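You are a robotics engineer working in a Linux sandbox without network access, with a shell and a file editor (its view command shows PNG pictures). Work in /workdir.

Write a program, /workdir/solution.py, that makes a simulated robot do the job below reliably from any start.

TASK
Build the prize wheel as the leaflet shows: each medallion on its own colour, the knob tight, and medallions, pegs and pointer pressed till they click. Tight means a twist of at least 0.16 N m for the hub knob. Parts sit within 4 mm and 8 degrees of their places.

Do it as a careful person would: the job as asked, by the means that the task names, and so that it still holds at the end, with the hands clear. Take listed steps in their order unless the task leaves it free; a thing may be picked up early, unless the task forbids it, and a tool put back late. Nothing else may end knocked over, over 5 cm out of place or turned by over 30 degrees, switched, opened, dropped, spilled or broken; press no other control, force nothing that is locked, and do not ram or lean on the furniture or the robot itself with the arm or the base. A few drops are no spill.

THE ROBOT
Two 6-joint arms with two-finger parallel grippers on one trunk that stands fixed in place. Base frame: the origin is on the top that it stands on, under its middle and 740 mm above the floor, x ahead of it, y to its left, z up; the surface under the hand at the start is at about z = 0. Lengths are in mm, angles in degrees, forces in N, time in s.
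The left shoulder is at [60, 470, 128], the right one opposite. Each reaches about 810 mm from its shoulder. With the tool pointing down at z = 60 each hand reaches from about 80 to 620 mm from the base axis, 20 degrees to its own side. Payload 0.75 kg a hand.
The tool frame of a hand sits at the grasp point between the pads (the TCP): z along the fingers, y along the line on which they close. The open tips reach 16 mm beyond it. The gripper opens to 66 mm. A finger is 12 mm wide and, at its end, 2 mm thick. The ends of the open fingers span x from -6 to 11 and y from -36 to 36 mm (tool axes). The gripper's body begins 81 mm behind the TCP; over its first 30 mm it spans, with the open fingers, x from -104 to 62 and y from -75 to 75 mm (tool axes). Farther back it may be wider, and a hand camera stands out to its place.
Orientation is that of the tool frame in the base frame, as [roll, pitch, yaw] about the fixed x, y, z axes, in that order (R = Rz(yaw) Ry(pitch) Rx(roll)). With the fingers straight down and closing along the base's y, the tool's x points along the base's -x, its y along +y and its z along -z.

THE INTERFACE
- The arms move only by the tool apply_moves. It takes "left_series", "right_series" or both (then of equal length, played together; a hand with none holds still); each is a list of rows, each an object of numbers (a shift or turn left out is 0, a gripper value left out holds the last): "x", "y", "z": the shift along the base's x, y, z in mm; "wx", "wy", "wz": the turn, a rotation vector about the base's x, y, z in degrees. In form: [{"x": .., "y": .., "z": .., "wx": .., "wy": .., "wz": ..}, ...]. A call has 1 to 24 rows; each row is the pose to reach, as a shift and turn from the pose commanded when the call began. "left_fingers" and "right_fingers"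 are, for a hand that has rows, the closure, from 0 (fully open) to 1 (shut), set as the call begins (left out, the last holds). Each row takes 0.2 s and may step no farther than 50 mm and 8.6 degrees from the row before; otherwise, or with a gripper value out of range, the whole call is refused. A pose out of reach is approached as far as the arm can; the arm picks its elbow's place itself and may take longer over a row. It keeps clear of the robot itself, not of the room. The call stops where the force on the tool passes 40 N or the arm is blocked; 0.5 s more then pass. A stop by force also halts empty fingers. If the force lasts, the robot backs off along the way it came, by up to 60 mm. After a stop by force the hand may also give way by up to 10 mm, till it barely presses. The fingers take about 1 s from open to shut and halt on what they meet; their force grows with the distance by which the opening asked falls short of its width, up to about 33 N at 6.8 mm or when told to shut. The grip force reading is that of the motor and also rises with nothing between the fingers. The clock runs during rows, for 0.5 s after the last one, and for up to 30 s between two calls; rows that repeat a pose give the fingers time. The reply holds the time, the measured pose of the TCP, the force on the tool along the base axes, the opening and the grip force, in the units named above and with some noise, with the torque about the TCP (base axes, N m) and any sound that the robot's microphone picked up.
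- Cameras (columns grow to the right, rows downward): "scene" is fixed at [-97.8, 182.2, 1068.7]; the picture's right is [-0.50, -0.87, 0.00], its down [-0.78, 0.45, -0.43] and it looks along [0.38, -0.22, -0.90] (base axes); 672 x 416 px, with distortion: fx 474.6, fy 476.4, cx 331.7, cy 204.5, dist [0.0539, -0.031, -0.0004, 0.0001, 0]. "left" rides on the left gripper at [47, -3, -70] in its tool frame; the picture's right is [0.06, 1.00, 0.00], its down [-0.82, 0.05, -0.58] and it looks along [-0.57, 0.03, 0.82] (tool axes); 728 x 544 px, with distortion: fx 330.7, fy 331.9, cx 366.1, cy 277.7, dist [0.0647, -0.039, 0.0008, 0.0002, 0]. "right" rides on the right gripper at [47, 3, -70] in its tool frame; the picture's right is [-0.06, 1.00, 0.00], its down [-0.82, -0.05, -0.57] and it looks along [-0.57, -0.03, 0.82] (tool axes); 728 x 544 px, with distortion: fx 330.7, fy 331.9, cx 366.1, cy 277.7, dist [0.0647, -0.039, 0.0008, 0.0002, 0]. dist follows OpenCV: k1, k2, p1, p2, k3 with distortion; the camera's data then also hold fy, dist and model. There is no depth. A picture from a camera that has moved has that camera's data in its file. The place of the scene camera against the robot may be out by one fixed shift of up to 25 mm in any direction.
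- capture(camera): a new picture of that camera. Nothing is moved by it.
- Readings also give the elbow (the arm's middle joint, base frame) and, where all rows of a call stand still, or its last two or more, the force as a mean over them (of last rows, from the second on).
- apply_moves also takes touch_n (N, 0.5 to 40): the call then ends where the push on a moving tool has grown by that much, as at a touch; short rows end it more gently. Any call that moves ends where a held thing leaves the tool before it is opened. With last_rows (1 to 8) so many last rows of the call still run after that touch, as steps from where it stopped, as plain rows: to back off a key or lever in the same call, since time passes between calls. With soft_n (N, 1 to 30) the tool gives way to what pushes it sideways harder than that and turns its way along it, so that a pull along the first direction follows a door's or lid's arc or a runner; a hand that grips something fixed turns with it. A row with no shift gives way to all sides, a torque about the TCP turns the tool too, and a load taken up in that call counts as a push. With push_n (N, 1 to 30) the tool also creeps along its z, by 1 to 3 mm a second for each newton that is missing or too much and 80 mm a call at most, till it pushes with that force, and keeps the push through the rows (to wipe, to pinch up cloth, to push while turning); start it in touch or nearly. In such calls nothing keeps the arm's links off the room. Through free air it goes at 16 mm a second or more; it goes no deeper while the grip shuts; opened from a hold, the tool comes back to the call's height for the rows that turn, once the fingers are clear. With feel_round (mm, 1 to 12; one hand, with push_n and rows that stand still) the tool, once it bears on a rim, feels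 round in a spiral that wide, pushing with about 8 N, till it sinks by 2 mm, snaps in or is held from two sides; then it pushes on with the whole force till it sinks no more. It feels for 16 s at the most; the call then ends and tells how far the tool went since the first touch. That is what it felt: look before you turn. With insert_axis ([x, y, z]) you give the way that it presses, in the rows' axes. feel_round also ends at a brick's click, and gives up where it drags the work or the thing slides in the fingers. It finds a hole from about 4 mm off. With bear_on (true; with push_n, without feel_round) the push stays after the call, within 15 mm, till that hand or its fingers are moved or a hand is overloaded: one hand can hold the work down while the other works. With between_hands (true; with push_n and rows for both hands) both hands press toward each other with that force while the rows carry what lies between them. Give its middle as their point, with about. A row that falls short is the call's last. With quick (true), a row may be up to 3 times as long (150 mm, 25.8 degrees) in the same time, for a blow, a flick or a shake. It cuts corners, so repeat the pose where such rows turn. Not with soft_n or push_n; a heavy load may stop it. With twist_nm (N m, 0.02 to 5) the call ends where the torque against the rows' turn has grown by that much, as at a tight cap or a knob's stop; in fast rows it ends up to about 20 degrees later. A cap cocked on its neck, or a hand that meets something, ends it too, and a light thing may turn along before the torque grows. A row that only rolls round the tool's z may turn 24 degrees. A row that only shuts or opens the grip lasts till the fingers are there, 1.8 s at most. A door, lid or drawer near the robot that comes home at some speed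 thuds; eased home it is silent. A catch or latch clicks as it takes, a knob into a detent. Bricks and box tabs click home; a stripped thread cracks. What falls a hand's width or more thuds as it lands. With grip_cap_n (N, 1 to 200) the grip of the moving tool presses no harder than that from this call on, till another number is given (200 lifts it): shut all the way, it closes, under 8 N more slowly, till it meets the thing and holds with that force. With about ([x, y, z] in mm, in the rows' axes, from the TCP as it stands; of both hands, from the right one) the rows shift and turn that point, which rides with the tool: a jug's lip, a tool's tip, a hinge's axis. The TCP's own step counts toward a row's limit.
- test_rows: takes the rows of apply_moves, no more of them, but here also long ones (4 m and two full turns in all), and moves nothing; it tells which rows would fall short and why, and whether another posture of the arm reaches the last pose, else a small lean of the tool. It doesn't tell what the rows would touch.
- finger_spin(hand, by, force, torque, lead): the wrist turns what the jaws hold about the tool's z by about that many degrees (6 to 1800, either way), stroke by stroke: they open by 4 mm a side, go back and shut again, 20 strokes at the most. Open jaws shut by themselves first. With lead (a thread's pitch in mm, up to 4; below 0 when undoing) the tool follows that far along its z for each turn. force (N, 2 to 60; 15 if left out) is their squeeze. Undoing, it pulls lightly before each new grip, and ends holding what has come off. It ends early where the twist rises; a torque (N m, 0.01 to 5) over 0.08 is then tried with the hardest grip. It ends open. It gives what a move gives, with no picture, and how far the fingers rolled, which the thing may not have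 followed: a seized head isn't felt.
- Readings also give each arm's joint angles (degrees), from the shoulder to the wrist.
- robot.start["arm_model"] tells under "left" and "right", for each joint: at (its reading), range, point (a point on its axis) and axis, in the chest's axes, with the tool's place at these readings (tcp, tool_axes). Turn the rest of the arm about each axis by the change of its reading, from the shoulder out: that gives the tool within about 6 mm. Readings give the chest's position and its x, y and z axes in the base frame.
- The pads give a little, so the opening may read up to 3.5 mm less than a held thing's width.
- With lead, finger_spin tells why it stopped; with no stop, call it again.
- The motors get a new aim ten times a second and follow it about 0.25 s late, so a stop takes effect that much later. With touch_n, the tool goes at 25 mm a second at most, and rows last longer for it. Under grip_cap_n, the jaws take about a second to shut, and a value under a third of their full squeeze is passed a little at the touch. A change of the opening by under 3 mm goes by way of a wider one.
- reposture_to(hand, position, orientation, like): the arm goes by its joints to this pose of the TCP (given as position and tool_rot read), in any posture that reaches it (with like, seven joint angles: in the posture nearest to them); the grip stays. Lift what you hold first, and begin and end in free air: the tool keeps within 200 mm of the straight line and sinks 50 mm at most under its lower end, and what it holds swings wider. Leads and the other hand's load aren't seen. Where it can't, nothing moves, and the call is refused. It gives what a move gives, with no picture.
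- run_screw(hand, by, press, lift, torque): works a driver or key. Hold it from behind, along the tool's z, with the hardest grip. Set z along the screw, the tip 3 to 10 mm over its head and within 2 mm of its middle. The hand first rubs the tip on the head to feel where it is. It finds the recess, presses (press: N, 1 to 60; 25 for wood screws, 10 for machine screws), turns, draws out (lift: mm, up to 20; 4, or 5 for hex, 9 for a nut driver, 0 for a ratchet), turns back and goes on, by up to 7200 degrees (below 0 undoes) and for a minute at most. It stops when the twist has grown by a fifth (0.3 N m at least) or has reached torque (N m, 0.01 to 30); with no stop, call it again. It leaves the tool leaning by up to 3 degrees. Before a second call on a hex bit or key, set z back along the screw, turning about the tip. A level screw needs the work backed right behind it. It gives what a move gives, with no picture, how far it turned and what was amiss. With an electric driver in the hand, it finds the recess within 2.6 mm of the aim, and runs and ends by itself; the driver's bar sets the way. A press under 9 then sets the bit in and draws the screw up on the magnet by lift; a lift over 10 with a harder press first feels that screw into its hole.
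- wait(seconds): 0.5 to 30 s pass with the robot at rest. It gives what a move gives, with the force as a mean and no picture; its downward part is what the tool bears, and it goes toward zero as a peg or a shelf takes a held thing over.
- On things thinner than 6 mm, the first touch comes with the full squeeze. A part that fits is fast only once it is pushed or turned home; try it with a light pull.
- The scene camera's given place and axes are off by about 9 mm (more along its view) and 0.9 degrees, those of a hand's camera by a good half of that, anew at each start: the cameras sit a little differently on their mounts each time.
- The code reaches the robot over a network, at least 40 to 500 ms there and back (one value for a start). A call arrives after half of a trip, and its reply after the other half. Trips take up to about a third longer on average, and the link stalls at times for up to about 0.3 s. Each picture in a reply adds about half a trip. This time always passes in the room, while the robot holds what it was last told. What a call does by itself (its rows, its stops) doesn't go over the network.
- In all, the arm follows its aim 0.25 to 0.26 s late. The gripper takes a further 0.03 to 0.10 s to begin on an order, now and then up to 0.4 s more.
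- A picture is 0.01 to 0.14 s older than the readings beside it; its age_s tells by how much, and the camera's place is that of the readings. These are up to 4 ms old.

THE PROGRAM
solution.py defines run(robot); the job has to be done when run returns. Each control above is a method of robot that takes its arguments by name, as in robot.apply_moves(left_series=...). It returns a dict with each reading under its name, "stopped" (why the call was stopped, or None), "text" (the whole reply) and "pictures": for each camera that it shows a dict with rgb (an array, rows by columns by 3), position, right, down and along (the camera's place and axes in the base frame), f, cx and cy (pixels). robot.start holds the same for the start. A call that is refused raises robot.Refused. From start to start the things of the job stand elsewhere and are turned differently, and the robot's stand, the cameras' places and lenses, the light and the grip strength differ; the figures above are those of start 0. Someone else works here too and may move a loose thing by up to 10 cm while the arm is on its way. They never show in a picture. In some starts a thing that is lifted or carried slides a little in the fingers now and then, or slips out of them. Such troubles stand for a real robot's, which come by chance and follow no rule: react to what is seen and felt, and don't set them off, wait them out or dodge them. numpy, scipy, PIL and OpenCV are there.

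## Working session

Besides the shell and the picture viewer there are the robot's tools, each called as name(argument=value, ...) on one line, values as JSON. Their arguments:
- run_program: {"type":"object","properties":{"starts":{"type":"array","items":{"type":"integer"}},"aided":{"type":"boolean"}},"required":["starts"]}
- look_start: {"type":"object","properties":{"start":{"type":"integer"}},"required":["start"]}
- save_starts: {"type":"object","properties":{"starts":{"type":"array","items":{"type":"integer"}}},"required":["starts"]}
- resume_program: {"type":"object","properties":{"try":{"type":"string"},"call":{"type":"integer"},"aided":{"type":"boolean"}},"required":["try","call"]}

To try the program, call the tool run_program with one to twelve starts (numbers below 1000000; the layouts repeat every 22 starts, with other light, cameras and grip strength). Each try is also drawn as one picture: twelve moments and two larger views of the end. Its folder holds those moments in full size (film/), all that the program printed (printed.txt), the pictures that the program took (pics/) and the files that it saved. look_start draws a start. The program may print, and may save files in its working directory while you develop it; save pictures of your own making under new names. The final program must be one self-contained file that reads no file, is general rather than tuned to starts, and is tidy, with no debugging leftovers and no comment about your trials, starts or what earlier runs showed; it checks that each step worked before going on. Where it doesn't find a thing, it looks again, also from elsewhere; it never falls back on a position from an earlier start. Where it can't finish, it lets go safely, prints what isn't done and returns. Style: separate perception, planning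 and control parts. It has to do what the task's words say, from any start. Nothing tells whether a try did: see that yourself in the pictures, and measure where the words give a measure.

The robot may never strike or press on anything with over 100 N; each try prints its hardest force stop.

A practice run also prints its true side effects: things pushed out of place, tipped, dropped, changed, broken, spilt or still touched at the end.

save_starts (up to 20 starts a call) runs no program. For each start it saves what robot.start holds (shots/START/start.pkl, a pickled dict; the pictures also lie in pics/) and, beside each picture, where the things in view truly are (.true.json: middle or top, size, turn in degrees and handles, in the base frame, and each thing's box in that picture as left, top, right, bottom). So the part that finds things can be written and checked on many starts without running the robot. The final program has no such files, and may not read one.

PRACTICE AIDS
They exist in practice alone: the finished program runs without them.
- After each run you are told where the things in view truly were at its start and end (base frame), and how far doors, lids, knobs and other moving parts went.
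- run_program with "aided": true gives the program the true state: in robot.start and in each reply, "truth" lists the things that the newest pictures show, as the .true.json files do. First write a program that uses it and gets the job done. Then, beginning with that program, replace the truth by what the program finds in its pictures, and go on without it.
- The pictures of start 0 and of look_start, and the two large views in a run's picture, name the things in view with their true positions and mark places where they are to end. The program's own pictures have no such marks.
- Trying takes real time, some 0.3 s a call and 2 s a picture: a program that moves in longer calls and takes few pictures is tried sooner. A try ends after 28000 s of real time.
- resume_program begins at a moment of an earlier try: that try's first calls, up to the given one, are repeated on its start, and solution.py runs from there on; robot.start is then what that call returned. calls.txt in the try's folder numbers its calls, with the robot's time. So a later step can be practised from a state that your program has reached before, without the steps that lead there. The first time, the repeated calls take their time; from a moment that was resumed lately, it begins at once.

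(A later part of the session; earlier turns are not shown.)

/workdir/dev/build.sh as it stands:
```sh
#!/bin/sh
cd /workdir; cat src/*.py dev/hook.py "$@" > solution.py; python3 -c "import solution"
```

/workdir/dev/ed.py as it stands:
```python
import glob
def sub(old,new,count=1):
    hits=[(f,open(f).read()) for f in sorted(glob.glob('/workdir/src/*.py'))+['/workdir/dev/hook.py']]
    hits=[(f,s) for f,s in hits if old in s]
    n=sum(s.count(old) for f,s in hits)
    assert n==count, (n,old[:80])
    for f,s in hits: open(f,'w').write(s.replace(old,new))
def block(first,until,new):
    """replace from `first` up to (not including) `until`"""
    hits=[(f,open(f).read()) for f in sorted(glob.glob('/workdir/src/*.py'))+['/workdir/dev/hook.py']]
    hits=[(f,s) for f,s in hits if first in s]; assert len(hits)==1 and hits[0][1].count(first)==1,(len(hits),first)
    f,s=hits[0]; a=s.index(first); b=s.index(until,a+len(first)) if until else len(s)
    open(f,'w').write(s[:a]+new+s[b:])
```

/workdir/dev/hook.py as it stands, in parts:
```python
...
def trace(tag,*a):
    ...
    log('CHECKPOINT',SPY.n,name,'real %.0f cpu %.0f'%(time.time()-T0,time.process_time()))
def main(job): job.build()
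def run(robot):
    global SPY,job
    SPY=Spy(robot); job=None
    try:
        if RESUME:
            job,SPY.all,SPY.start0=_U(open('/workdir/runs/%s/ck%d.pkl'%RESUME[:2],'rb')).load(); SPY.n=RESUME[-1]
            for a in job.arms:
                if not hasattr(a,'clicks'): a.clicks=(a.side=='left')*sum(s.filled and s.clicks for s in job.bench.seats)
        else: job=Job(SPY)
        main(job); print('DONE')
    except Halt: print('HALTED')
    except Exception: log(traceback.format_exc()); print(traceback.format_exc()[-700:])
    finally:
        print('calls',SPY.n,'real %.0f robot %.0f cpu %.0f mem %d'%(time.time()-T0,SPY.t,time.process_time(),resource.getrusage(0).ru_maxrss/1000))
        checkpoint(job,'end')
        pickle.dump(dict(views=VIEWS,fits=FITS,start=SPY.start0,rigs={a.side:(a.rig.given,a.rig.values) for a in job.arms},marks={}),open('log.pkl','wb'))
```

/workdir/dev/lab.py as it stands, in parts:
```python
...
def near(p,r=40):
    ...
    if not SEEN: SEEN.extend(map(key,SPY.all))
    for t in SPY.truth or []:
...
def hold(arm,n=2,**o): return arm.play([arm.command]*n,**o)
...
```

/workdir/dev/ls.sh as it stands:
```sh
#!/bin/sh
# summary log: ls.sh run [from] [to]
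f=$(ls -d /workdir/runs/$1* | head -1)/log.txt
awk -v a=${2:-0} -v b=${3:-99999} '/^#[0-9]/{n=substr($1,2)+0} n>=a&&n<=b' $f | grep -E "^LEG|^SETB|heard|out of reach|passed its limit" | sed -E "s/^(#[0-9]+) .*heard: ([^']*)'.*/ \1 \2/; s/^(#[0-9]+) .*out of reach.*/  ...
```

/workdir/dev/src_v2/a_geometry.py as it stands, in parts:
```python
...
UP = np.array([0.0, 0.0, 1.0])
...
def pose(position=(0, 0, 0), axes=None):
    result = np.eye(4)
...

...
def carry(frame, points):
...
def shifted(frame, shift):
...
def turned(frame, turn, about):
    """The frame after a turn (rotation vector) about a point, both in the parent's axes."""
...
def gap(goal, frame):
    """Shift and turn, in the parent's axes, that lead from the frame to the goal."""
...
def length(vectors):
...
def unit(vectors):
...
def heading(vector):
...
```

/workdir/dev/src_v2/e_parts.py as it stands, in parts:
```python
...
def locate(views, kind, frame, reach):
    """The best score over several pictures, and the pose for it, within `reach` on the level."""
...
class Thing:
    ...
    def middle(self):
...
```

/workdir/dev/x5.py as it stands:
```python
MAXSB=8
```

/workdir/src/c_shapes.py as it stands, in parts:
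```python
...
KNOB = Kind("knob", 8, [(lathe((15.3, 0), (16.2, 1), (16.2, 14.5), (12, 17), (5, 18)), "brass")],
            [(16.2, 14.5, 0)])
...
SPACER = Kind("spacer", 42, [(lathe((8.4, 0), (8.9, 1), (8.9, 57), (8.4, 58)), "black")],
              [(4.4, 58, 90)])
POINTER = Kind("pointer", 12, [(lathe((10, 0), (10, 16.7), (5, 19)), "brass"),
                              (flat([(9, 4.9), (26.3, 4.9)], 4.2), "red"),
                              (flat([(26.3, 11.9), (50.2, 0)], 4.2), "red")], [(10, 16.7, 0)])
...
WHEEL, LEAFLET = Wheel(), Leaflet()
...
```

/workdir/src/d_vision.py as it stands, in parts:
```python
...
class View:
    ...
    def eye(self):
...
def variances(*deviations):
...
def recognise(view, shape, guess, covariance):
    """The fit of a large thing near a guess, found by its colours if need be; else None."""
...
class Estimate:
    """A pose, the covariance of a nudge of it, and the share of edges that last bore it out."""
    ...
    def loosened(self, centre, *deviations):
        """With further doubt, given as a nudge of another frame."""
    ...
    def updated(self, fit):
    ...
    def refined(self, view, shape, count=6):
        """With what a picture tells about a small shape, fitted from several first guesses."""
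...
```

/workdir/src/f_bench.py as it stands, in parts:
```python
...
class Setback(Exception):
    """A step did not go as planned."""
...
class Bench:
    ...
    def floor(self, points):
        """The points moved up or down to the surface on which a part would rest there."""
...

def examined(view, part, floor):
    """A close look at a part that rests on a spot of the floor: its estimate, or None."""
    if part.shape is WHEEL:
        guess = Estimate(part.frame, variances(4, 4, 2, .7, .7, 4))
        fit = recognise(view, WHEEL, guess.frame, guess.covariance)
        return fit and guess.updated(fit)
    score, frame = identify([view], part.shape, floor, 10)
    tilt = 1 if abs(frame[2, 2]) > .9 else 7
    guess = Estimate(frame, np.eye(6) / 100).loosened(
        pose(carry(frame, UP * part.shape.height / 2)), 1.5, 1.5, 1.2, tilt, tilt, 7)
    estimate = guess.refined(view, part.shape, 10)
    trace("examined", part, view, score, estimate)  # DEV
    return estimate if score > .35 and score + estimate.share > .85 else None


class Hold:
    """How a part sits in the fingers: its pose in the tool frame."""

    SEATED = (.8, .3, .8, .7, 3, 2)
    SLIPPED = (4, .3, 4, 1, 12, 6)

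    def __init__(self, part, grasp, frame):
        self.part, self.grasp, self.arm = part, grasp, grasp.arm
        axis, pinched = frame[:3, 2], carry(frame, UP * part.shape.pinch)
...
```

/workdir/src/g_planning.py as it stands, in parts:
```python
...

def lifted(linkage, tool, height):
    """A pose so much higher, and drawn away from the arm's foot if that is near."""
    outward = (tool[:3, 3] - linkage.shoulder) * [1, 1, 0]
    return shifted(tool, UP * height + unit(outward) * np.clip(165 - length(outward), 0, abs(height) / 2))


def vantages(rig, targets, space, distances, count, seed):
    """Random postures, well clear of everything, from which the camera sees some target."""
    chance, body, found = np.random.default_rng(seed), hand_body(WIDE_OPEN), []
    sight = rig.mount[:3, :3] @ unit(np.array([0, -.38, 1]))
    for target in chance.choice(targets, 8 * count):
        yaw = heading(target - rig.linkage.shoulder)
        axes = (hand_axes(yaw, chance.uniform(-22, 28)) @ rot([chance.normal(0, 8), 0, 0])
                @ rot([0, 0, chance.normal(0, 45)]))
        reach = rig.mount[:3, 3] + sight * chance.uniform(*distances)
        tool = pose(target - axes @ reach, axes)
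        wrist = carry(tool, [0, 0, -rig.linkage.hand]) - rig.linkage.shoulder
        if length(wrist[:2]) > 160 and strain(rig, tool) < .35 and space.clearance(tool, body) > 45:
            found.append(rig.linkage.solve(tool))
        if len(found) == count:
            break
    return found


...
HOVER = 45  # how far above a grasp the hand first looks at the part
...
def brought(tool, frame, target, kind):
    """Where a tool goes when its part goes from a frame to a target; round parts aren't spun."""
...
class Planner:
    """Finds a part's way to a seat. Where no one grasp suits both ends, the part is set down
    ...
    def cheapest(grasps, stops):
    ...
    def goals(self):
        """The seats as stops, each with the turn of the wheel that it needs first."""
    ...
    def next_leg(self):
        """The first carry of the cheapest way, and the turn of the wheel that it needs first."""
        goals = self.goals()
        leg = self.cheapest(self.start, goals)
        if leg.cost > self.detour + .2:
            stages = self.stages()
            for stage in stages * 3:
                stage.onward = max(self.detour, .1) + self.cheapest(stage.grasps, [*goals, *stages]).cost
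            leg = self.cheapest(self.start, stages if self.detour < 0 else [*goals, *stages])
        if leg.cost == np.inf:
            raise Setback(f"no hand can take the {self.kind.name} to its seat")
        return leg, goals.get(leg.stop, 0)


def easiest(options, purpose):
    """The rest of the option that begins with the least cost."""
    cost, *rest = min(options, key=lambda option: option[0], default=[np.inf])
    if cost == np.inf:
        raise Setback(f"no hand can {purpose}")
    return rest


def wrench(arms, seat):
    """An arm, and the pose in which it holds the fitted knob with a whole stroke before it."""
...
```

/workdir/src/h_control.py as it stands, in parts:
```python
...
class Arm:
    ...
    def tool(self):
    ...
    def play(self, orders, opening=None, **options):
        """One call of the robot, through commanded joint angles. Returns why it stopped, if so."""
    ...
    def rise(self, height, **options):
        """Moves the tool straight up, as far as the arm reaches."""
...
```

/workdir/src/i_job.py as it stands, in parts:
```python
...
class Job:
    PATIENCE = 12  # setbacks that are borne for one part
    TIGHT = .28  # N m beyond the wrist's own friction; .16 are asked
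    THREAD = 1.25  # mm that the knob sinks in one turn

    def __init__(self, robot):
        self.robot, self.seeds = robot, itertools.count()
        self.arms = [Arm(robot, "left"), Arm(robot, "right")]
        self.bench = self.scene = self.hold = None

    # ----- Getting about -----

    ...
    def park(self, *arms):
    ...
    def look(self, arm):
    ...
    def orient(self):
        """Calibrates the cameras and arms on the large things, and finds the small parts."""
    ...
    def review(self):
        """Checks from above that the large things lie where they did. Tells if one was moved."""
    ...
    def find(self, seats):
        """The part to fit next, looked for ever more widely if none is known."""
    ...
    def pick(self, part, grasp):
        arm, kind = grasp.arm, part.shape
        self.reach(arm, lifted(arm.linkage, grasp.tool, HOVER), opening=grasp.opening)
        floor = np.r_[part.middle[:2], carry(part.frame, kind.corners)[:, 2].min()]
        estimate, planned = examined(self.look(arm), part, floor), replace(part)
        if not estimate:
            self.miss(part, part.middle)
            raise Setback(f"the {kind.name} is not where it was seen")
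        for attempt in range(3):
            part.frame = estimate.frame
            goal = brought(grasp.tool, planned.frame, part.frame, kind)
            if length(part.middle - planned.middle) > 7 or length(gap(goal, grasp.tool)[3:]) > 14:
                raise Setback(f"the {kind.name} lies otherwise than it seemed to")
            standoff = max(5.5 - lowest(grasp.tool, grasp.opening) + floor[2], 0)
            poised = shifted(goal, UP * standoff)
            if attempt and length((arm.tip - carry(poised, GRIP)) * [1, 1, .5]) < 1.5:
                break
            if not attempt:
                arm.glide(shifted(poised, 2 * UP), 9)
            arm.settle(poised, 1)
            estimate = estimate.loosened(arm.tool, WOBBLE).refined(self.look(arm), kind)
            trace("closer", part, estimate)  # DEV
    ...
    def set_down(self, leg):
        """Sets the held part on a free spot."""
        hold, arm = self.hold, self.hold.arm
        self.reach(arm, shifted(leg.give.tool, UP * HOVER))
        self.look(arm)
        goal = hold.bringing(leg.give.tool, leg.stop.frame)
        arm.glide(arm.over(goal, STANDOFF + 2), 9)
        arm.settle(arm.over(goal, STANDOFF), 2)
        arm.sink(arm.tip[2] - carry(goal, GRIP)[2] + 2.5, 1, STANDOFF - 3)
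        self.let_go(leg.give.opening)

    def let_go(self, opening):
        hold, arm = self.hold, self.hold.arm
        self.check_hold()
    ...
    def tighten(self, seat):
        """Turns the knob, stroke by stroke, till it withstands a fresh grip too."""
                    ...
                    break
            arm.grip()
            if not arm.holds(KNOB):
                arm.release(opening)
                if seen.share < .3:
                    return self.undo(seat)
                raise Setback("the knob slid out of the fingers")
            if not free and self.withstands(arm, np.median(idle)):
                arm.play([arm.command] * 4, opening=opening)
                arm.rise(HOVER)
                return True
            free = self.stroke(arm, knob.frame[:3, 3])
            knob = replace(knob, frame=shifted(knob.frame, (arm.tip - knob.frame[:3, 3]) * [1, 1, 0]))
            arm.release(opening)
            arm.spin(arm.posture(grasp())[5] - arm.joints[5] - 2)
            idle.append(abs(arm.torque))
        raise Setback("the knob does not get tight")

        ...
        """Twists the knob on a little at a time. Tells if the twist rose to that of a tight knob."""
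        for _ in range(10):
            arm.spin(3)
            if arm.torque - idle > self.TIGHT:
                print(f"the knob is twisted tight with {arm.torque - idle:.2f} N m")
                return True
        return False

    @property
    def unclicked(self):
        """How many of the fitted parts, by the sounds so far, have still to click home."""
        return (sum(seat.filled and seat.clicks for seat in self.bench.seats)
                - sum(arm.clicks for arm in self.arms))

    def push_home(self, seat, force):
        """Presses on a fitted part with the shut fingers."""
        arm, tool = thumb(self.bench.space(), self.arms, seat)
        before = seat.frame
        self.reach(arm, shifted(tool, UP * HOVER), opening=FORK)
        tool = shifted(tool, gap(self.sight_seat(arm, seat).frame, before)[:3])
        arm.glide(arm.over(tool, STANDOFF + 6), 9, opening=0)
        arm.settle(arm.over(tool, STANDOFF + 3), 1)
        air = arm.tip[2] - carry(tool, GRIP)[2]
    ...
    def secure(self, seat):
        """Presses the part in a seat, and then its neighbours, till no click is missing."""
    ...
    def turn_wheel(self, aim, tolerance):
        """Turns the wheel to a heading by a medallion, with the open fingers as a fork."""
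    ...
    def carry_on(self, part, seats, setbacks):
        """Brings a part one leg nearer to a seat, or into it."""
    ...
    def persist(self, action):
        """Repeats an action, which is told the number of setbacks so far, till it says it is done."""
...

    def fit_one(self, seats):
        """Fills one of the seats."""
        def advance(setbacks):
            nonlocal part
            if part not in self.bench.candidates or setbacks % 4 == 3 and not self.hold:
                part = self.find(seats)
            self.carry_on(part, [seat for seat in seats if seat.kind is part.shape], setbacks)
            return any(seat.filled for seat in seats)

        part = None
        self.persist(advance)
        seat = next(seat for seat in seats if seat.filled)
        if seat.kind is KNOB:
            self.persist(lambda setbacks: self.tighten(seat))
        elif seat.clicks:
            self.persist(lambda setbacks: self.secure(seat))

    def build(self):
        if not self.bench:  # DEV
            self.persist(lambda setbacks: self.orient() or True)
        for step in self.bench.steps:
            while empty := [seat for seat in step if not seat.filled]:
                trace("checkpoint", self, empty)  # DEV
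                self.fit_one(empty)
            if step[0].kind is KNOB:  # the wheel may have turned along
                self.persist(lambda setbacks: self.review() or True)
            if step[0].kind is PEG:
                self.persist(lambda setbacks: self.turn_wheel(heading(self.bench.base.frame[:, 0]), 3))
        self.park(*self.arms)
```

View /workdir/out/a.png

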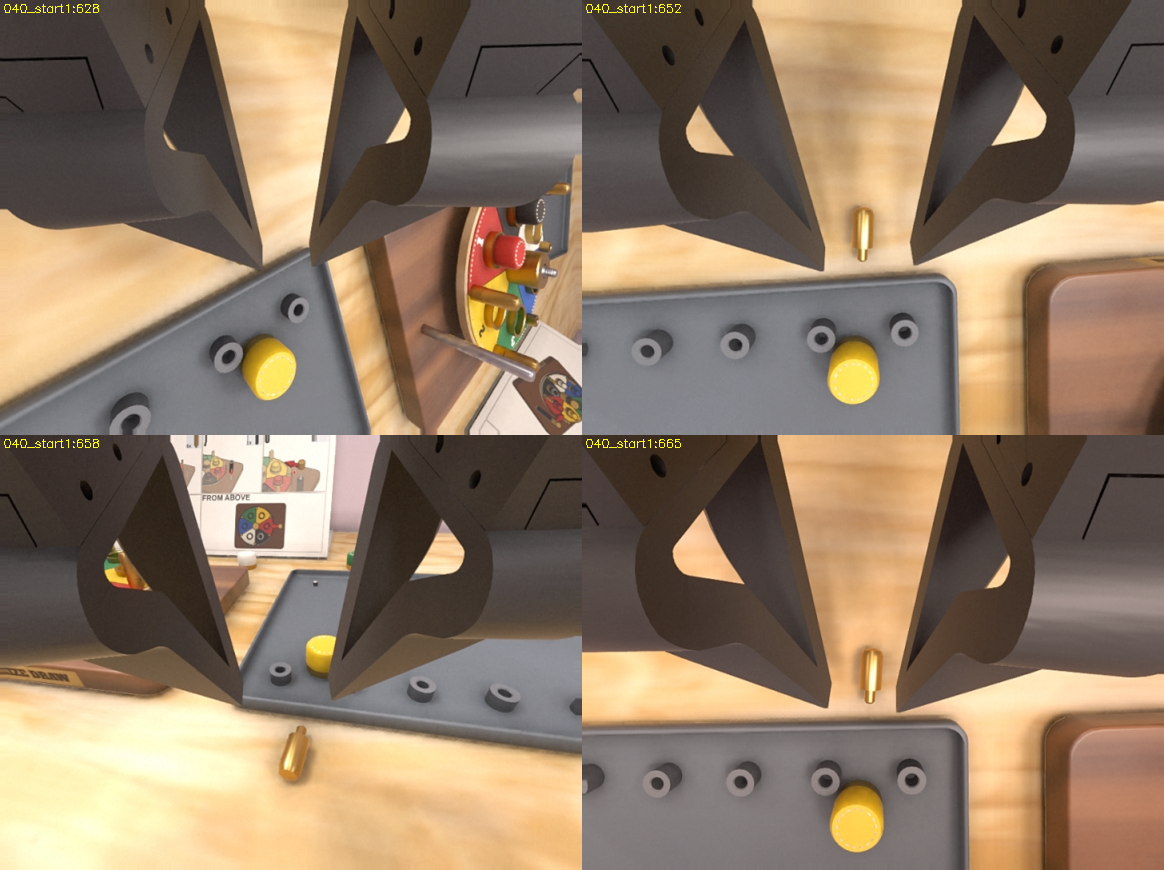

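```bash
cd /workdir && cat > /tmp/e1.py <<'EOF'
exec(open('dev/ed.py').read())
block('def examined(view, part, floor):','class Hold:','''def examined(view, part):
    """A close look at a part that should rest as it was seen before: its estimate, or None."""
    if part.shape is WHEEL:
        guess = Estimate(part.frame, variances(4, 4, 2, .7, .7, 4))
        fit = recognise(view, WHEEL, guess.frame, guess.covariance)
        return fit and guess.updated(fit)
    lying = abs(part.frame[2, 2]) < .9
    turns = range(-20, 21, 10) if lying or part.shape is POINTER else [0]
    score, frame = max((locate([view], part.shape, turned(part.frame, UP * turn, part.middle), 10)
                        for turn in turns), key=lambda option: option[0])
    tilt = 7 if lying else 1
    guess = Estimate(frame, np.eye(6) / 100).loosened(
        pose(carry(frame, UP * part.shape.height / 2)), 1.5, 1.5, 1.2, tilt, tilt, 7)
    estimate = guess.refined(view, part.shape, 10)
    trace("examined", part, view, score, estimate)  # DEV
    return estimate if score > .35 and score + estimate.share > .85 else None


''')
sub('''        floor = np.r_[part.middle[:2], carry(part.frame, kind.corners)[:, 2].min()]
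        estimate, planned = examined(self.look(arm), part, floor), replace(part)''','''        floor = carry(part.frame, kind.corners)[:, 2].min()
        estimate, planned = examined(self.look(arm), part), replace(part)''')
sub('grasp.opening) + floor[2], 0)','grasp.opening) + floor, 0)')
block('def lifted(linkage, tool, height):','def vantages','''def lifted(linkage, tool, height):
    """A pose so much higher, and drawn away from the arm's foot if that is near. It lies in the
    plane between the fingers, so that these neither hide nor brush what stays behind."""
    outward = (tool[:3, 3] - linkage.shoulder) * [1, 1, 0]
    shift = UP * height + unit(outward) * np.clip(165 - length(outward), 0, abs(height) / 2)
    return shifted(tool, shift - tool[:3, 1] * (shift @ tool[:3, 1]))


''')
sub('''        self.let_go(leg.give.opening)

    def let_go''','''        self.let_go(leg.give.opening)
        hold.part.frame = shifted(leg.stop.frame, gap(hold.part.frame, leg.stop.frame)[:3] * [1, 1, 0])

    def let_go''')
sub('''        return leg, goals.get(leg.stop, 0)
''','''        return leg, goals.get(leg.stop, 0)

    def refuge(self):
        """The carry that sets the held part down on a free spot."""
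        stages = self.stages()
        for stage in stages:
            stage.onward = 0
        leg = self.cheapest(self.start, stages)
        if leg.cost == np.inf:
            raise Setback(f"there is no room to set the {self.kind.name} down")
        return leg
''')
block('    def fit_one(self, seats):',None,'''    def fit_one(self, seats):
        """Fills one of the seats."""
        def advance(setbacks):
            nonlocal part
            if part not in self.bench.candidates or setbacks % 4 == 3 and not self.hold:
                part = self.find(seats)
            self.carry_on(part, [seat for seat in seats if seat.kind is part.shape], setbacks)
            return any(seat.filled for seat in seats)

        part = None
        self.persist(advance)
        seat = next(seat for seat in seats if seat.filled)
        if seat.kind is KNOB:
            self.persist(lambda setbacks: self.tighten(seat))
            self.persist(lambda setbacks: self.review() or True)  # the wheel may have turned along
        elif seat.clicks:
            self.persist(lambda setbacks: self.secure(seat))

    def home(self, tolerance):
        """Turns the wheel's red sector to the pointer's post, as the leaflet shows it."""
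        self.persist(lambda setbacks: any(self.turn_wheel(heading(self.bench.base.frame[:, 0]), limit)
                                          for limit in np.linspace(tolerance, 6.5, 4)))

    def build(self):
        if not self.bench:  # DEV
            self.persist(lambda setbacks: self.orient() or True)
        for _ in range(len(self.bench.seats) + self.REFITS):
            empty = self.bench.due
            if not empty:
                break
            trace("checkpoint", self, empty)  # DEV
            if empty[0].kind is SPACER:
                self.home(3)
            self.fit_one(empty)
        self.persist(lambda setbacks: self.review() or True)
        self.home(6)

    def withdraw(self):
        """Sets down whatever is still in a hand, and brings both hands clear."""
        if self.hold:
            self.set_down(Planner(self.bench, self.arms, self.hold.part, [], self.hold, 0).refuge())
        if self.bench:
            self.park(*self.arms)
        return True

    def arrears(self):
        """What is not done."""
        if not self.bench:
            return ["the kit was not found, so nothing is built"]
        return ([f"a {seat.kind.name} is not fitted" for seat in self.bench.seats if not seat.filled]
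                + ["the knob is not tight"] * (not self.tight)
                + ["a part has not clicked home"] * max(self.unclicked, 0))


def run(robot):
    job = Job(robot)
    for task in (job.build, job.recover, lambda: job.persist(lambda setbacks: job.withdraw())):
        try:
            task()
        except (Setback, robot.Refused) as setback:
            print("gave up:", setback)
    for arrear in job.arrears():
        print("not done:", arrear)
    if not job.arrears():
        print("the prize wheel is built")
''')
sub('''    PATIENCE = 12  # setbacks that are borne for one part
''','''    PATIENCE = 12  # setbacks that are borne for one part
    REFITS = 6  # how often a part may have to be fitted anew
''')
sub('''        self.bench = self.scene = self.hold = None
''','''        self.bench = self.scene = self.hold = None
        self.tight = False
''')
sub('''                arm.play([arm.command] * 4, opening=opening)
                arm.rise(HOVER)
                return True''','''                self.tight = True
                arm.play([arm.command] * 4, opening=opening)
                arm.rise(HOVER)
                return True''')
sub('''    @property
    def handles(self):''','''    @property
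    def due(self):
        """The empty seats of the first step that has any."""
        return next(filter(None, ([seat for seat in step if not seat.filled] for step in self.steps)), [])

    @property
    def handles(self):''')
sub('def main(job): job.build()','''def main(job):
    for task in (job.build, job.recover, lambda: job.persist(lambda setbacks: job.withdraw())):
        try: task()
        except (Setback, SPY.Refused) as setback: print("gave up:", setback)
    print(job.arrears())''')
sub("            for a in job.arms:\n                if not hasattr(a,'clicks')","            if not hasattr(job,'tight'): job.tight=True\n            for a in job.arms:\n                if not hasattr(a,'clicks')")
EOF
python3 /tmp/e1.py && echo "MAXSB=12" > dev/x5.py && dev/build.sh dev/x5.py
```

```text
(no output)
```

```bash
cd /workdir && cat > /tmp/e1.py <<'EOF'
exec(open('dev/ed.py').read())
sub("shifted(leg.stop.frame, gap(hold.part.frame, leg.stop.frame)[:3] * [1, 1, 0])","brought(hold.part.frame, hold.part.frame, leg.stop.frame, hold.part.shape)")
EOF
python3 /tmp/e1.py && dev/build.sh dev/x5.py; tail -3 runs/035_start2/printed.txt; grep CHECKPOINT runs/035_start2/log.txt | tr '\n' ';'
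```

```text
   at 713
DONE
calls 763 real 2068 robot 1900 cpu 162 mem 311
CHECKPOINT 131 bearing real 275 cpu 41;CHECKPOINT 161 wheel real 343 cpu 44;CHECKPOINT 195 knob real 424 cpu 49;CHECKPOINT 371 red medallion real 960 cpu 113;CHECKPOINT 426 red medallion real 1092 cpu 122;CHECKPOINT 450 red medallion real 1143 cpu 125;CHECKPOINT 477 red medallion real 1207 cpu 127;CHECKPOINT 501 yellow medallion real 1265 cpu 130;CHECKPOINT 524 white medallion real 1322 cpu 132;CHECKPOINT 551 peg real 1399 cpu 135;CHECKPOINT 576 peg real 1485 cpu 138;CHECKPOINT 601 peg real 1565 cpu 142;CHECKPOINT 626 peg real 1659 cpu 145;CHECKPOINT 648 peg real 1734 cpu 148;CHECKPOINT 673 peg real 1817 cpu 151;CHECKPOINT 713 spacer real 1957 cpu 155;CHECKPOINT 738 pointer real 2014 cpu 159;CHECKPOINT 763 end real 2068 cpu 162;
```

run_program(starts=[23,27,28,31,40,43,22,38], aided=true)

```text
start 23: the program ran to its end; ended at 2884 s after 1599 calls; force stops 0; side effects: none; picture: runs/041_start23/film.png
truly, at the start (base frame, mm): wheel base middle [308.0, 90.0, 45.0], turned -90.0 degrees; nylon bearing middle [103.0, -151.0, 6.0], turned -12.0 degrees; prize wheel middle [309.0, 386.0, 20.0], turned -88.0 degrees; long spacer middle [324.0, -435.0, 29.0], turned -50.0 degrees; red medallion middle [380.0, -335.0, 15.0], turned 51.0 degrees; yellow medallion middle [245.0, -124.0, 15.0], turned -147.0 degrees; green medallion middle [474.0, -148.0, 11.0], turned -18.0 degrees; blue medallion middle [330.0, -295.0, 15.0], turned 13.0 degrees; white medallion middle [464.0, 2.0, 11.0], turned 39.0 degrees; hub knob middle [467.0, -315.0, 9.0], turned -123.0 degrees; black medallion middle [457.0, -256.0, 11.0], turned -13.0 degrees; brass peg middle [240.0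, -222.0, 19.0], turned 144.0 degrees; brass peg middle [454.0, -41.0, 15.0], turned 8.0 degrees; brass peg middle [135.0, -32.0, 15.0], turned 103.0 degrees; brass peg middle [255.0, -319.0, 10.0], turned 104.0 degrees; brass peg middle [215.0, -307.0, 10.0], turned -123.0 degrees
truly, at the end (base frame, mm): wheel base middle [306.0, 92.0, 45.0], turned -88.0 degrees; prize wheel middle [305.0, 113.0, 50.0], turned -89.0 degrees; long spacer middle [324.0, -435.0, 29.0], turned -50.0 degrees; red medallion middle [306.0, 58.0, 53.0], turned -18.0 degrees; yellow medallion middle [354.0, 86.0, 53.0], turned -95.0 degrees; green medallion middle [352.0, 141.0, 53.0], turned 176.0 degrees; blue medallion middle [304.0, 168.0, 53.0], turned 179.0 degrees; white medallion middle [257.0, 139.0, 53.0], turned 88.0 degrees; hub knob middle [305.0, 112.0, 76.0], turned -39.0 degrees; black medallion middle [258.0, 84.0, 53.0], turned -12.0 degrees; brass peg middle [263.0, 183.0, 58.0], turned 135.0 degrees; brass peg middle [266.0, 41.0, 58.0], turned -21.0 degrees; brass peg middle [348.0, 42.0, 59.0], turned -3.0 degrees; brass peg middle [254.0, -319.0, 10.0], turned 104.0 degrees; brass peg middle [293.0, 257.0, 6.0], turned -166.0 degrees; brass peg middle [173.0, -115.0, 6.0], turned -95.0 degrees
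the knob is twisted tight with 0.30 N m
the peg has to be fitted anew
setback: the peg lies otherwise than it seemed to
   at 735
setback: the peg is not in the hand
   at 743
the peg has to be fitted anew
the peg has to be fitted anew
the peg has to be fitted anew
setback: the peg lies otherwise than it seemed to
   at 1011
the peg has to be fitted anew
the peg has to be fitted anew
the peg has to be fitted anew
the peg has to be fitted anew
the peg has to be fitted anew
the peg has to be fitted anew
the peg has to be fitted anew
['a peg is not fitted', 'a peg is not fitted', 'a peg is not fitted', 'a spacer is not fitted', 'a pointer is not fitted']
DONE
calls 1599 real 3193 robot 2936 cpu 189 mem 322

start 27: the program ran to its end; ended at 1937 s after 794 calls; force stops 0; side effects: none; picture: runs/041_start27/film.png
truly, at the start (base frame, mm): wheel base middle [308.0, 90.0, 45.0], turned -90.0 degrees; nylon bearing middle [328.0, -412.0, 6.0], turned 49.0 degrees; prize wheel middle [324.0, 401.0, 20.0], turned -67.0 degrees; long spacer middle [274.0, -215.0, 33.0], turned -10.0 degrees; red medallion middle [276.0, -120.0, 15.0], turned 20.0 degrees; yellow medallion middle [482.0, -236.0, 11.0], turned 26.0 degrees; green medallion middle [134.0, -96.0, 11.0], turned -98.0 degrees; blue medallion middle [171.0, -349.0, 11.0], turned -51.0 degrees; white medallion middle [289.0, -169.0, 15.0], turned 162.0 degrees; hub knob middle [391.0, -130.0, 13.0], turned -30.0 degrees; black medallion middle [471.0, -143.0, 11.0], turned -140.0 degrees; brass peg middle [136.0, -221.0, 15.0], turned 109.0 degrees; brass peg middle [216.0, -210.0, 10.0], turned 149.0 degrees; brass peg middle [311.0, -253.0, 19.0], turned 61.0 degrees; brass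 peg middle [283.0, -295.0, 19.0], turned 86.0 degrees; brass peg middle [141.0, -290.0, 15.0], turned -33.0 degrees
truly, at the end (base frame, mm): wheel base middle [309.0, 90.0, 45.0], turned -90.0 degrees; prize wheel middle [308.0, 110.0, 50.0], turned 62.0 degrees; long spacer middle [274.0, -215.0, 33.0], turned -10.0 degrees; red medallion middle [334.0, 158.0, 53.0], turned -157.0 degrees; yellow medallion middle [279.0, 156.0, 53.0], turned -126.0 degrees; green medallion middle [253.0, 108.0, 53.0], turned 134.0 degrees; blue medallion middle [282.0, 61.0, 53.0], turned -169.0 degrees; white medallion middle [337.0, 63.0, 53.0], turned 30.0 degrees; hub knob middle [309.0, 110.0, 76.0], turned 35.0 degrees; black medallion middle [363.0, 112.0, 53.0], turned 56.0 degrees; brass peg middle [311.0, 28.0, 58.0], turned 95.0 degrees; brass peg middle [378.0, 153.0, 59.0], turned -147.0 degrees; brass peg middle [239.0, 67.0, 58.0], turned 79.0 degrees; brass peg middle [236.0, 149.0, 58.0], turned 118.0 degrees; brass peg middle [381.0, 72.0, 58.0], turned -91.0 degrees; brass peg middle [400.0, -50.0, 6.0], turned 174.0 degrees
the knob is twisted tight with 0.58 N m
setback: the right arm does not reach
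   at 689
setback: the right arm does not reach
   at 694
setback: the right arm does not reach
   at 699
setback: the right arm does not reach
   at 704
setback: the right arm does not reach
   at 709
setback: the right arm does not reach
   at 714
setback: the peg is not in the hand
   at 734
setback: no hand can take the peg to its seat
   at 794
setback: no hand can take the peg to its seat
   at 794
setback: no hand can take the peg to its seat
   at 794
setback: no hand can take the peg to its seat
   at 794
setback: no hand can take the peg to its seat
   at 794
HALTED
calls 794 real 2154 robot 1870 cpu 236 mem 314

start 28: the program ran to its end; ended at 1848 s after 906 calls; force stops 0; side effects: none; picture: runs/041_start28/film.png
truly, at the start (base frame, mm): wheel base middle [368.0, 43.0, 45.0], turned -87.0 degrees; nylon bearing middle [363.0, -352.0, 10.0], turned -90.0 degrees; prize wheel middle [353.0, 342.0, 20.0], turned -99.0 degrees; long spacer middle [397.0, -228.0, 33.0], turned -127.0 degrees; red medallion middle [432.0, -463.0, 11.0], turned -12.0 degrees; yellow medallion middle [430.0, -179.0, 15.0], turned 14.0 degrees; green medallion middle [497.0, -196.0, 11.0], turned 29.0 degrees; blue medallion middle [516.0, -374.0, 11.0], turned 68.0 degrees; white medallion middle [142.0, -230.0, 11.0], turned -21.0 degrees; hub knob middle [237.0, -467.0, 9.0], turned -124.0 degrees; black medallion middle [140.0, -140.0, 11.0], turned -151.0 degrees; brass peg middle [280.0, -303.0, 19.0], turned -9.0 degrees; brass peg middle [273.0, -354.0, 19.0], turned -84.0 degrees; brass peg middle [272.0, -266.0, 10.0], turned -89.0 degrees; brass peg middle [431.0, -282.0, 19.0], turned 73.0 degrees; brass peg middle [521.0,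 -259.0, 15.0], turned 156.0 degrees
truly, at the end (base frame, mm): wheel base middle [367.0, 44.0, 45.0], turned -87.0 degrees; prize wheel middle [366.0, 63.0, 50.0], turned -88.0 degrees; long spacer middle [373.0, -58.0, 51.0], turned -110.0 degrees; red medallion middle [368.0, 8.0, 53.0], turned 80.0 degrees; yellow medallion middle [415.0, 38.0, 53.0], turned 75.0 degrees; green medallion middle [413.0, 93.0, 53.0], turned -134.0 degrees; blue medallion middle [364.0, 118.0, 53.0], turned 30.0 degrees; white medallion middle [317.0, 89.0, 53.0], turned -124.0 degrees; hub knob middle [366.0, 64.0, 76.0], turned 32.0 degrees; black medallion middle [319.0, 34.0, 53.0], turned 14.0 degrees; brass peg middle [448.0, 66.0, 58.0], turned 33.0 degrees; brass peg middle [284.0, 60.0, 58.0], turned -22.0 degrees; brass peg middle [405.0, 137.0, 59.0], turned 107.0 degrees; brass peg middle [328.0, -9.0, 58.0], turned 136.0 degrees; brass peg middle [410.0, -6.0, 58.0], turned -126.0 degrees; brass peg middle [322.0, 133.0, 58.0], turned -159.0 degrees
the knob is twisted tight with 0.30 N m
[]
DONE
calls 906 real 2183 robot 1968 cpu 145 mem 309

start 31: the program ran to its end; ended at 1849 s after 932 calls; force stops 0; side effects: none; picture: runs/041_start31/film.png
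truly, at the start (base frame, mm): wheel base middle [358.0, 40.0, 45.0], turned -90.0 degrees; nylon bearing middle [525.0, -263.0, 6.0], turned -80.0 degrees; prize wheel middle [401.0, 326.0, 20.0], turned -65.0 degrees; long spacer middle [423.0, -185.0, 33.0], turned -30.0 degrees; red medallion middle [135.0, -229.0, 11.0], turned 104.0 degrees; yellow medallion middle [212.0, -148.0, 11.0], turned -112.0 degrees; green medallion middle [507.0, -172.0, 11.0], turned -48.0 degrees; blue medallion middle [342.0, -159.0, 15.0], turned -120.0 degrees; white medallion middle [507.0, -108.0, 11.0], turned -99.0 degrees; hub knob middle [206.0, -465.0, 9.0], turned -16.0 degrees; black medallion middle [380.0, -359.0, 15.0], turned 130.0 degrees; brass peg middle [321.0, -100.0, 7.0], turned 174.0 degrees; brass peg middle [516.0, -37.0, 15.0], turned -102.0 degrees; brass peg middle [524.0, -406.0, 15.0], turned 13.0 degrees; brass peg middle [513.0, -347.0, 15.0], turned -113.0 degrees; brass peg middle [373.0, -233.0, 19.0], turned 106.0 degrees
truly, at the end (base frame, mm): wheel base middle [359.0, 40.0, 45.0], turned -90.0 degrees; prize wheel middle [359.0, 59.0, 50.0], turned -89.0 degrees; long spacer middle [358.0, -62.0, 51.0], turned -15.0 degrees; red medallion middle [360.0, 4.0, 53.0], turned 120.0 degrees; yellow medallion middle [407.0, 33.0, 53.0], turned -63.0 degrees; green medallion middle [406.0, 88.0, 53.0], turned 133.0 degrees; blue medallion middle [358.0, 114.0, 53.0], turned 52.0 degrees; white medallion middle [311.0, 86.0, 53.0], turned -174.0 degrees; hub knob middle [359.0, 60.0, 76.0], turned 80.0 degrees; black medallion middle [312.0, 31.0, 53.0], turned 69.0 degrees; brass peg middle [317.0, 130.0, 58.0], turned 5.0 degrees; brass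 peg middle [319.0, -12.0, 59.0], turned -54.0 degrees; brass peg middle [398.0, 131.0, 58.0], turned -121.0 degrees; brass peg middle [277.0, 58.0, 58.0], turned -20.0 degrees; brass peg middle [401.0, -11.0, 58.0], turned 169.0 degrees; brass peg middle [441.0, 61.0, 58.0], turned 2.0 degrees
the knob is twisted tight with 0.46 N m
setback: the peg lies otherwise than it seemed to
   at 725
setback: the peg is not in the hand
   at 736
[]
DONE
calls 932 real 2143 robot 1935 cpu 155 mem 318

start 40: the program ran to its end; ended at 2909 s after 1641 calls; force stops 0; side effects: none; picture: runs/041_start40/film.png
truly, at the start (base frame, mm): wheel base middle [308.0, 90.0, 45.0], turned -90.0 degrees; nylon bearing middle [301.0, -273.0, 10.0], turned 53.0 degrees; prize wheel middle [331.0, 365.0, 20.0], turned -66.0 degrees; long spacer middle [173.0, -139.0, 29.0], turned -33.0 degrees; red medallion middle [352.0, -406.0, 11.0], turned 117.0 degrees; yellow medallion middle [128.0, -178.0, 11.0], turned 172.0 degrees; green medallion middle [465.0, -142.0, 11.0], turned 152.0 degrees; blue medallion middle [165.0, -30.0, 11.0], turned -9.0 degrees; white medallion middle [381.0, -275.0, 15.0], turned 83.0 degrees; hub knob middle [480.0, -245.0, 9.0], turned 128.0 degrees; black medallion middle [171.0, -258.0, 11.0], turned -67.0 degrees; brass peg middle [328.0, -88.0, 10.0], turned 0.0 degrees; brass peg middle [380.0, -211.0, 19.0], turned 111.0 degrees; brass peg middle [259.0, -50.0, 8.0], turned 118.0 degrees; brass peg middle [441.0, -1.0, 15.0], turned 82.0 degrees; brass peg middle [257.0, -338.0, 19.0], turned 30.0 degrees
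truly, at the end (base frame, mm): wheel base middle [306.0, 91.0, 45.0], turned -89.0 degrees; prize wheel middle [306.0, 111.0, 50.0], turned -90.0 degrees; long spacer middle [173.0, -139.0, 29.0], turned -33.0 degrees; red medallion middle [306.0, 56.0, 53.0], turned -169.0 degrees; yellow medallion middle [354.0, 83.0, 53.0], turned -40.0 degrees; green medallion middle [354.0, 138.0, 53.0], turned -44.0 degrees; blue medallion middle [307.0, 166.0, 53.0], turned 36.0 degrees; white medallion middle [259.0, 139.0, 53.0], turned 51.0 degrees; hub knob middle [306.0, 111.0, 76.0], turned -161.0 degrees; black medallion middle [259.0, 84.0, 53.0], turned -133.0 degrees; brass peg middle [348.0, 182.0, 58.0], turned -147.0 degrees; brass peg middle [388.0, 111.0, 58.0], turned 152.0 degrees; brass peg middle [340.0, 237.0, 6.0], turned -76.0 degrees; brass peg middle [266.0, 182.0, 58.0], turned 179.0 degrees; brass peg middle [347.0, 40.0, 59.0], turned 120.0 degrees; brass peg middle [224.0, 111.0, 58.0], turned 31.0 degrees
the knob is twisted tight with 0.33 N m
setback: the peg is not in the hand
   at 583
setback: the peg is not where it was seen
   at 759
the peg has to be fitted anew
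setback: the peg is not in the hand
   at 904
the peg has to be fitted anew
the peg has to be fitted anew
the peg has to be fitted anew
the peg has to be fitted anew
the peg has to be fitted anew
the peg has to be fitted anew
the peg has to be fitted anew
the peg has to be fitted anew
['a peg is not fitted', 'a spacer is not fitted', 'a pointer is not fitted']
DONE
calls 1641 real 3390 robot 3091 cpu 232 mem 314

start 43: the program ran to its end; ended at 1455 s after 804 calls; force stops 0; side effects: none; picture: runs/041_start43/film.png
truly, at the start (base frame, mm): wheel base middle [213.0, 81.0, 45.0], turned -89.0 degrees; nylon bearing middle [-25.0, -268.0, 6.0], turned -136.0 degrees; prize wheel middle [240.0, 354.0, 20.0], turned -74.0 degrees; long spacer middle [365.0, -35.0, 29.0], turned 92.0 degrees; red medallion middle [221.0, -230.0, 15.0], turned -99.0 degrees; yellow medallion middle [200.0, -278.0, 15.0], turned 141.0 degrees; green medallion middle [175.0, -204.0, 15.0], turned -112.0 degrees; blue medallion middle [59.0, -237.0, 11.0], turned 6.0 degrees; white medallion middle [359.0, -93.0, 11.0], turned -11.0 degrees; hub knob middle [371.0, -212.0, 9.0], turned -77.0 degrees; black medallion middle [182.0, -405.0, 11.0], turned 94.0 degrees; brass peg middle [183.0, -152.0, 19.0], turned 106.0 degrees; brass peg middle [357.0, -283.0, 15.0], turned 137.0 degrees; brass peg middle [107.0, -79.0, 19.0], turned 3.0 degrees; brass peg middle [172.0, -127.0, 19.0], turned -2.0 degrees; brass peg middle [36.0, -352.0, 15.0], turned 39.0 degrees
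truly, at the end (base frame, mm): wheel base middle [213.0, 81.0, 45.0], turned -89.0 degrees; prize wheel middle [213.0, 101.0, 50.0], turned -91.0 degrees; long spacer middle [215.0, -21.0, 51.0], turned 78.0 degrees; red medallion middle [212.0, 46.0, 53.0], turned -55.0 degrees; yellow medallion middle [260.0, 72.0, 53.0], turned -74.0 degrees; green medallion middle [261.0, 127.0, 53.0], turned -37.0 degrees; blue medallion middle [214.0, 156.0, 53.0], turned -174.0 degrees; white medallion middle [166.0, 129.0, 53.0], turned 19.0 degrees; hub knob middle [213.0, 101.0, 76.0], turned 5.0 degrees; black medallion middle [165.0, 74.0, 53.0], turned -133.0 degrees; brass peg middle [170.0, 31.0, 59.0], turned -46.0 degrees; brass peg middle [295.0, 99.0, 58.0], turned 18.0 degrees; brass peg middle [255.0, 171.0, 58.0], turned -179.0 degrees; brass peg middle [173.0, 172.0, 58.0], turned 147.0 degrees; brass peg middle [253.0, 28.0, 59.0], turned 68.0 degrees; brass peg middle [131.0, 102.0, 58.0], turned -98.0 degrees
the knob is twisted tight with 0.45 N m
setback: the yellow medallion is not where it was seen
   at 431
setback: the right hand does not get to its place
   at 664
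setback: the left arm was held up
   at 774
[]
DONE
calls 804 real 1775 robot 1575 cpu 135 mem 324

start 22: the program ran to its end; ended at 1810 s after 841 calls; force stops 0; side effects: none; picture: runs/041_start22/film.png
truly, at the start (base frame, mm): wheel base middle [358.0, 40.0, 45.0], turned -90.0 degrees; nylon bearing middle [386.0, -299.0, 10.0], turned 112.0 degrees; prize wheel middle [373.0, 316.0, 20.0], turned -60.0 degrees; long spacer middle [495.0, 57.0, 29.0], turned -103.0 degrees; red medallion middle [165.0, -375.0, 11.0], turned -103.0 degrees; yellow medallion middle [366.0, -188.0, 15.0], turned -4.0 degrees; green medallion middle [407.0, -472.0, 11.0], turned 142.0 degrees; blue medallion middle [276.0, -468.0, 11.0], turned 102.0 degrees; white medallion middle [347.0, -471.0, 11.0], turned -126.0 degrees; hub knob middle [156.0, -165.0, 9.0], turned -68.0 degrees; black medallion middle [190.0, -267.0, 11.0], turned 89.0 degrees; brass peg middle [500.0, 141.0, 15.0], turned -75.0 degrees; brass peg middle [189.0, -424.0, 15.0], turned -10.0 degrees; brass peg middle [152.0, -117.0, 15.0], turned 141.0 degrees; brass peg middle [448.0, -316.0, 19.0], turned 136.0 degrees; brass peg middle [516.0, -355.0, 15.0], turned -59.0 degrees
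truly, at the end (base frame, mm): wheel base middle [358.0, 40.0, 45.0], turned -90.0 degrees; prize wheel middle [359.0, 60.0, 50.0], turned -87.0 degrees; long spacer middle [358.0, -63.0, 51.0], turned -119.0 degrees; red medallion middle [361.0, 5.0, 53.0], turned 45.0 degrees; yellow medallion middle [407.0, 35.0, 53.0], turned 41.0 degrees; green medallion middle [405.0, 90.0, 53.0], turned -6.0 degrees; blue medallion middle [356.0, 115.0, 53.0], turned -33.0 degrees; white medallion middle [310.0, 85.0, 53.0], turned -108.0 degrees; hub knob middle [358.0, 60.0, 76.0], turned -32.0 degrees; black medallion middle [312.0, 30.0, 53.0], turned 89.0 degrees; brass peg middle [403.0, -9.0, 58.0], turned 45.0 degrees; brass peg middle [277.0, 56.0, 58.0], turned -98.0 degrees; brass peg middle [440.0, 64.0, 58.0], turned -84.0 degrees; brass peg middle [396.0, 133.0, 58.0], turned -44.0 degrees; brass peg middle [315.0, 129.0, 58.0], turned 120.0 degrees; brass peg middle [321.0, -13.0, 58.0], turned 173.0 degrees
the knob is twisted tight with 0.41 N m
setback: the right hand does not get to its place
   at 691
[]
DONE
calls 841 real 2076 robot 1882 cpu 129 mem 308

start 38: the program ran to its end; ended at 1467 s after 795 calls; force stops 0; side effects: none; picture: runs/041_start38/film.png
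truly, at the start (base frame, mm): wheel base middle [308.0, 88.0, 45.0], turned -89.0 degrees; nylon bearing middle [208.0, -393.0, 6.0], turned 113.0 degrees; prize wheel middle [308.0, 388.0, 20.0], turned -84.0 degrees; red medallion middle [113.0, -304.0, 11.0], turned -3.0 degrees; yellow medallion middle [271.0, -105.0, 15.0], turned -27.0 degrees; green medallion middle [77.0, -215.0, 11.0], turned 175.0 degrees; blue medallion middle [142.0, -103.0, 11.0], turned 90.0 degrees; white medallion middle [465.0, -146.0, 11.0], turned 52.0 degrees; hub knob middle [324.0, -208.0, 13.0], turned 171.0 degrees; black medallion middle [462.0, -248.0, 11.0], turned -41.0 degrees; brass peg middle [171.0, -107.0, 6.0], turned 89.0 degrees; brass peg middle [272.0, -429.0, 15.0], turned -76.0 degrees; brass peg middle [356.0, -259.0, 19.0], turned 126.0 degrees; brass peg middle [439.0, -36.0, 15.0], turned 36.0 degrees; brass peg middle [440.0, -310.0, 15.0], turned 116.0 degrees; brass peg middle [388.0, -77.0, 19.0], turned 129.0 degrees
truly, at the end (base frame, mm): wheel base middle [309.0, 88.0, 45.0], turned -89.0 degrees; prize wheel middle [309.0, 107.0, 50.0], turned -89.0 degrees; long spacer middle [310.0, -14.0, 51.0], turned -46.0 degrees; red medallion middle [310.0, 53.0, 53.0], turned 119.0 degrees; white medallion middle [261.0, 134.0, 53.0], turned -22.0 degrees; black medallion middle [262.0, 79.0, 53.0], turned -103.0 degrees; brass peg middle [227.0, 106.0, 58.0], turned -165.0 degrees; brass peg middle [270.0, 36.0, 59.0], turned 173.0 degrees; red pointer middle [309.0, 6.0, 90.0], turned -89.0 degrees; wheel tray middle [308.0, 388.0, 7.0], turned -104.0 degrees; fittings tray middle [313.0, -210.0, 7.0], turned -90.0 degrees
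the knob is twisted tight with 0.32 N m
setback: the spacer is not in the hand
   at 733
[]
DONE
calls 795 real 1790 robot 1585 cpu 135 mem 318
```

```bash
cd /workdir; dev/ls.sh 041_start23 640 1100; echo; dev/ls.sh 041_start27 640 800; echo; dev/ls.sh 041_start31 690 900; echo;  dev/ls.sh 041_start40 560 1000
```

```text
#732 peg [298 190 58] up 1 cost 0 (l 10, 0) seat [391 82 43]
SETBACK #735 the peg lies otherwise than it seemed to
#735 peg [296 197 57] up 1 cost 0 (l 10, 0) seat [391 82 43]
SETBACK #743 the peg is not in the hand
#764 peg [248 63 57] up 1 cost 3 (l 10, 0) seat [298 190 43] #776 pop #788 snap
#843 peg [312 191 58] up 1 cost 0 (l 10, 0) seat [383 151 43] #854 pop #868 snap
#926 peg [388 141 58] up 1 cost 0 (l 10, 0) seat [323 191 43] #939 pop #950 snap
#1008 peg [334 189 58] up 1 cost 0 (l 10, 0) seat [391 129 43]
SETBACK #1011 the peg lies otherwise than it seemed to
#1011 peg [344 186 58] up 1 cost 0 (l 10, 0) seat [367 51 43] #1020 pop #1037 snap
#1097 peg [356 44 58] up 1 cost 0 (l 10, 0) seat [356 44 43]

 #648 snap
#651 peg [219 -207 10] up 0 cost 4 (r 50, 0) seat [375 159 43]
SETBACK #689 the right arm does not reach
#691 peg [219 -204 9] up -0 cost 5 (r 50, 0) seat [295 195 43]
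SETBACK #694 the right arm does not reach
#696 peg [219 -204 9] up -0 cost 5 (r 50, 0) seat [372 162 43]
SETBACK #699 the right arm does not reach
#701 peg [219 -204 9] up -0 cost 5 (r 50, 0) seat [375 161 43]
SETBACK #704 the right arm does not reach
#706 peg [219 -204 9] up -0 cost 5 (r 50, 0) seat [300 190 43]
SETBACK #709 the right arm does not reach
#711 peg [219 -204 9] up -0 cost 5 (r 50, 0) seat [381 160 43]
SETBACK #714 the right arm does not reach
#716 peg [219 -204 9] up -0 cost 6 (r 50, 0) stage 1 [125 45 0]
#725 peg [125 45 15] up 1 cost 1 (l -20, 0) seat [300 193 43]
SETBACK #734 the peg is not in the hand
#762 peg [128 40 6] up 0 cost 2 (l 50, 0) seat [376 157 43] #791 snap
SETBACK #794 no hand can take the peg to its seat
SETBACK #794 no hand can take the peg to its seat
SETBACK #794 no hand can take the peg to its seat
SETBACK #794 no hand can take the peg to its seat
SETBACK #794 no hand can take the peg to its seat

 #719 snap
#722 peg [328 -92 15] up 1 cost 0 (r 20, 0) seat [401 -7 43]
SETBACK #725 the peg lies otherwise than it seemed to
#727 peg [323 -102 14] up 1 cost 0 (r 20, 0) seat [401 -7 43]
SETBACK #736 the peg is not in the hand
#819 peg [323 -98 6] up 0 cost 7 (r 110, 0) stage 0 [245 -75 5]
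#841 peg [230 -75 6] up 0 cost 2 (r 50, 0) seat [401 -7 43] #867 snap
#882 spacer [424 -182 33] up 1 cost 0 (r 10, 0) seat [359 -59 22]

 #572 snap
#574 peg [330 -99 19] up 1 cost 0 (r 10, 0) seat [324 25 43]
SETBACK #583 the peg is not in the hand
#607 peg [363 -110 19] up 1 cost 0 (r 20, 0) seat [239 139 43] #647 snap
#650 peg [383 -214 19] up 1 cost 0 (r 20, 0) seat [389 75 43] #687 snap
#690 peg [257 -339 19] up 1 cost 0 (r 10, 0) seat [280 32 43] turn -28
#701 peg [257 -339 19] up 1 cost 0 (r 10, 0) seat [282 31 43] #728 snap
#731 peg [324 27 48] up 0 cost 4 (r 40, 0) seat [395 116 43]
SETBACK #759 the peg is not where it was seen
#759 peg [333 -88 10] up 0 cost 1 (r 50, 0) seat [395 116 43] #787 snap
#790 peg [263 -52 6] up 0 cost 4 (r 100, 0) stage 0 [440 -300 5]
#810 peg [455 -300 6] up 0 cost 1 (r 50, 0) seat [346 186 43]
#895 peg [345 182 58] up 1 cost 0 (l 10, 0) seat [345 182 43]
SETBACK #904 the peg is not in the hand
#928 peg [234 103 57] up 1 cost 4 (l 0, 0) seat [345 182 43] #937 pop #952 snap
```

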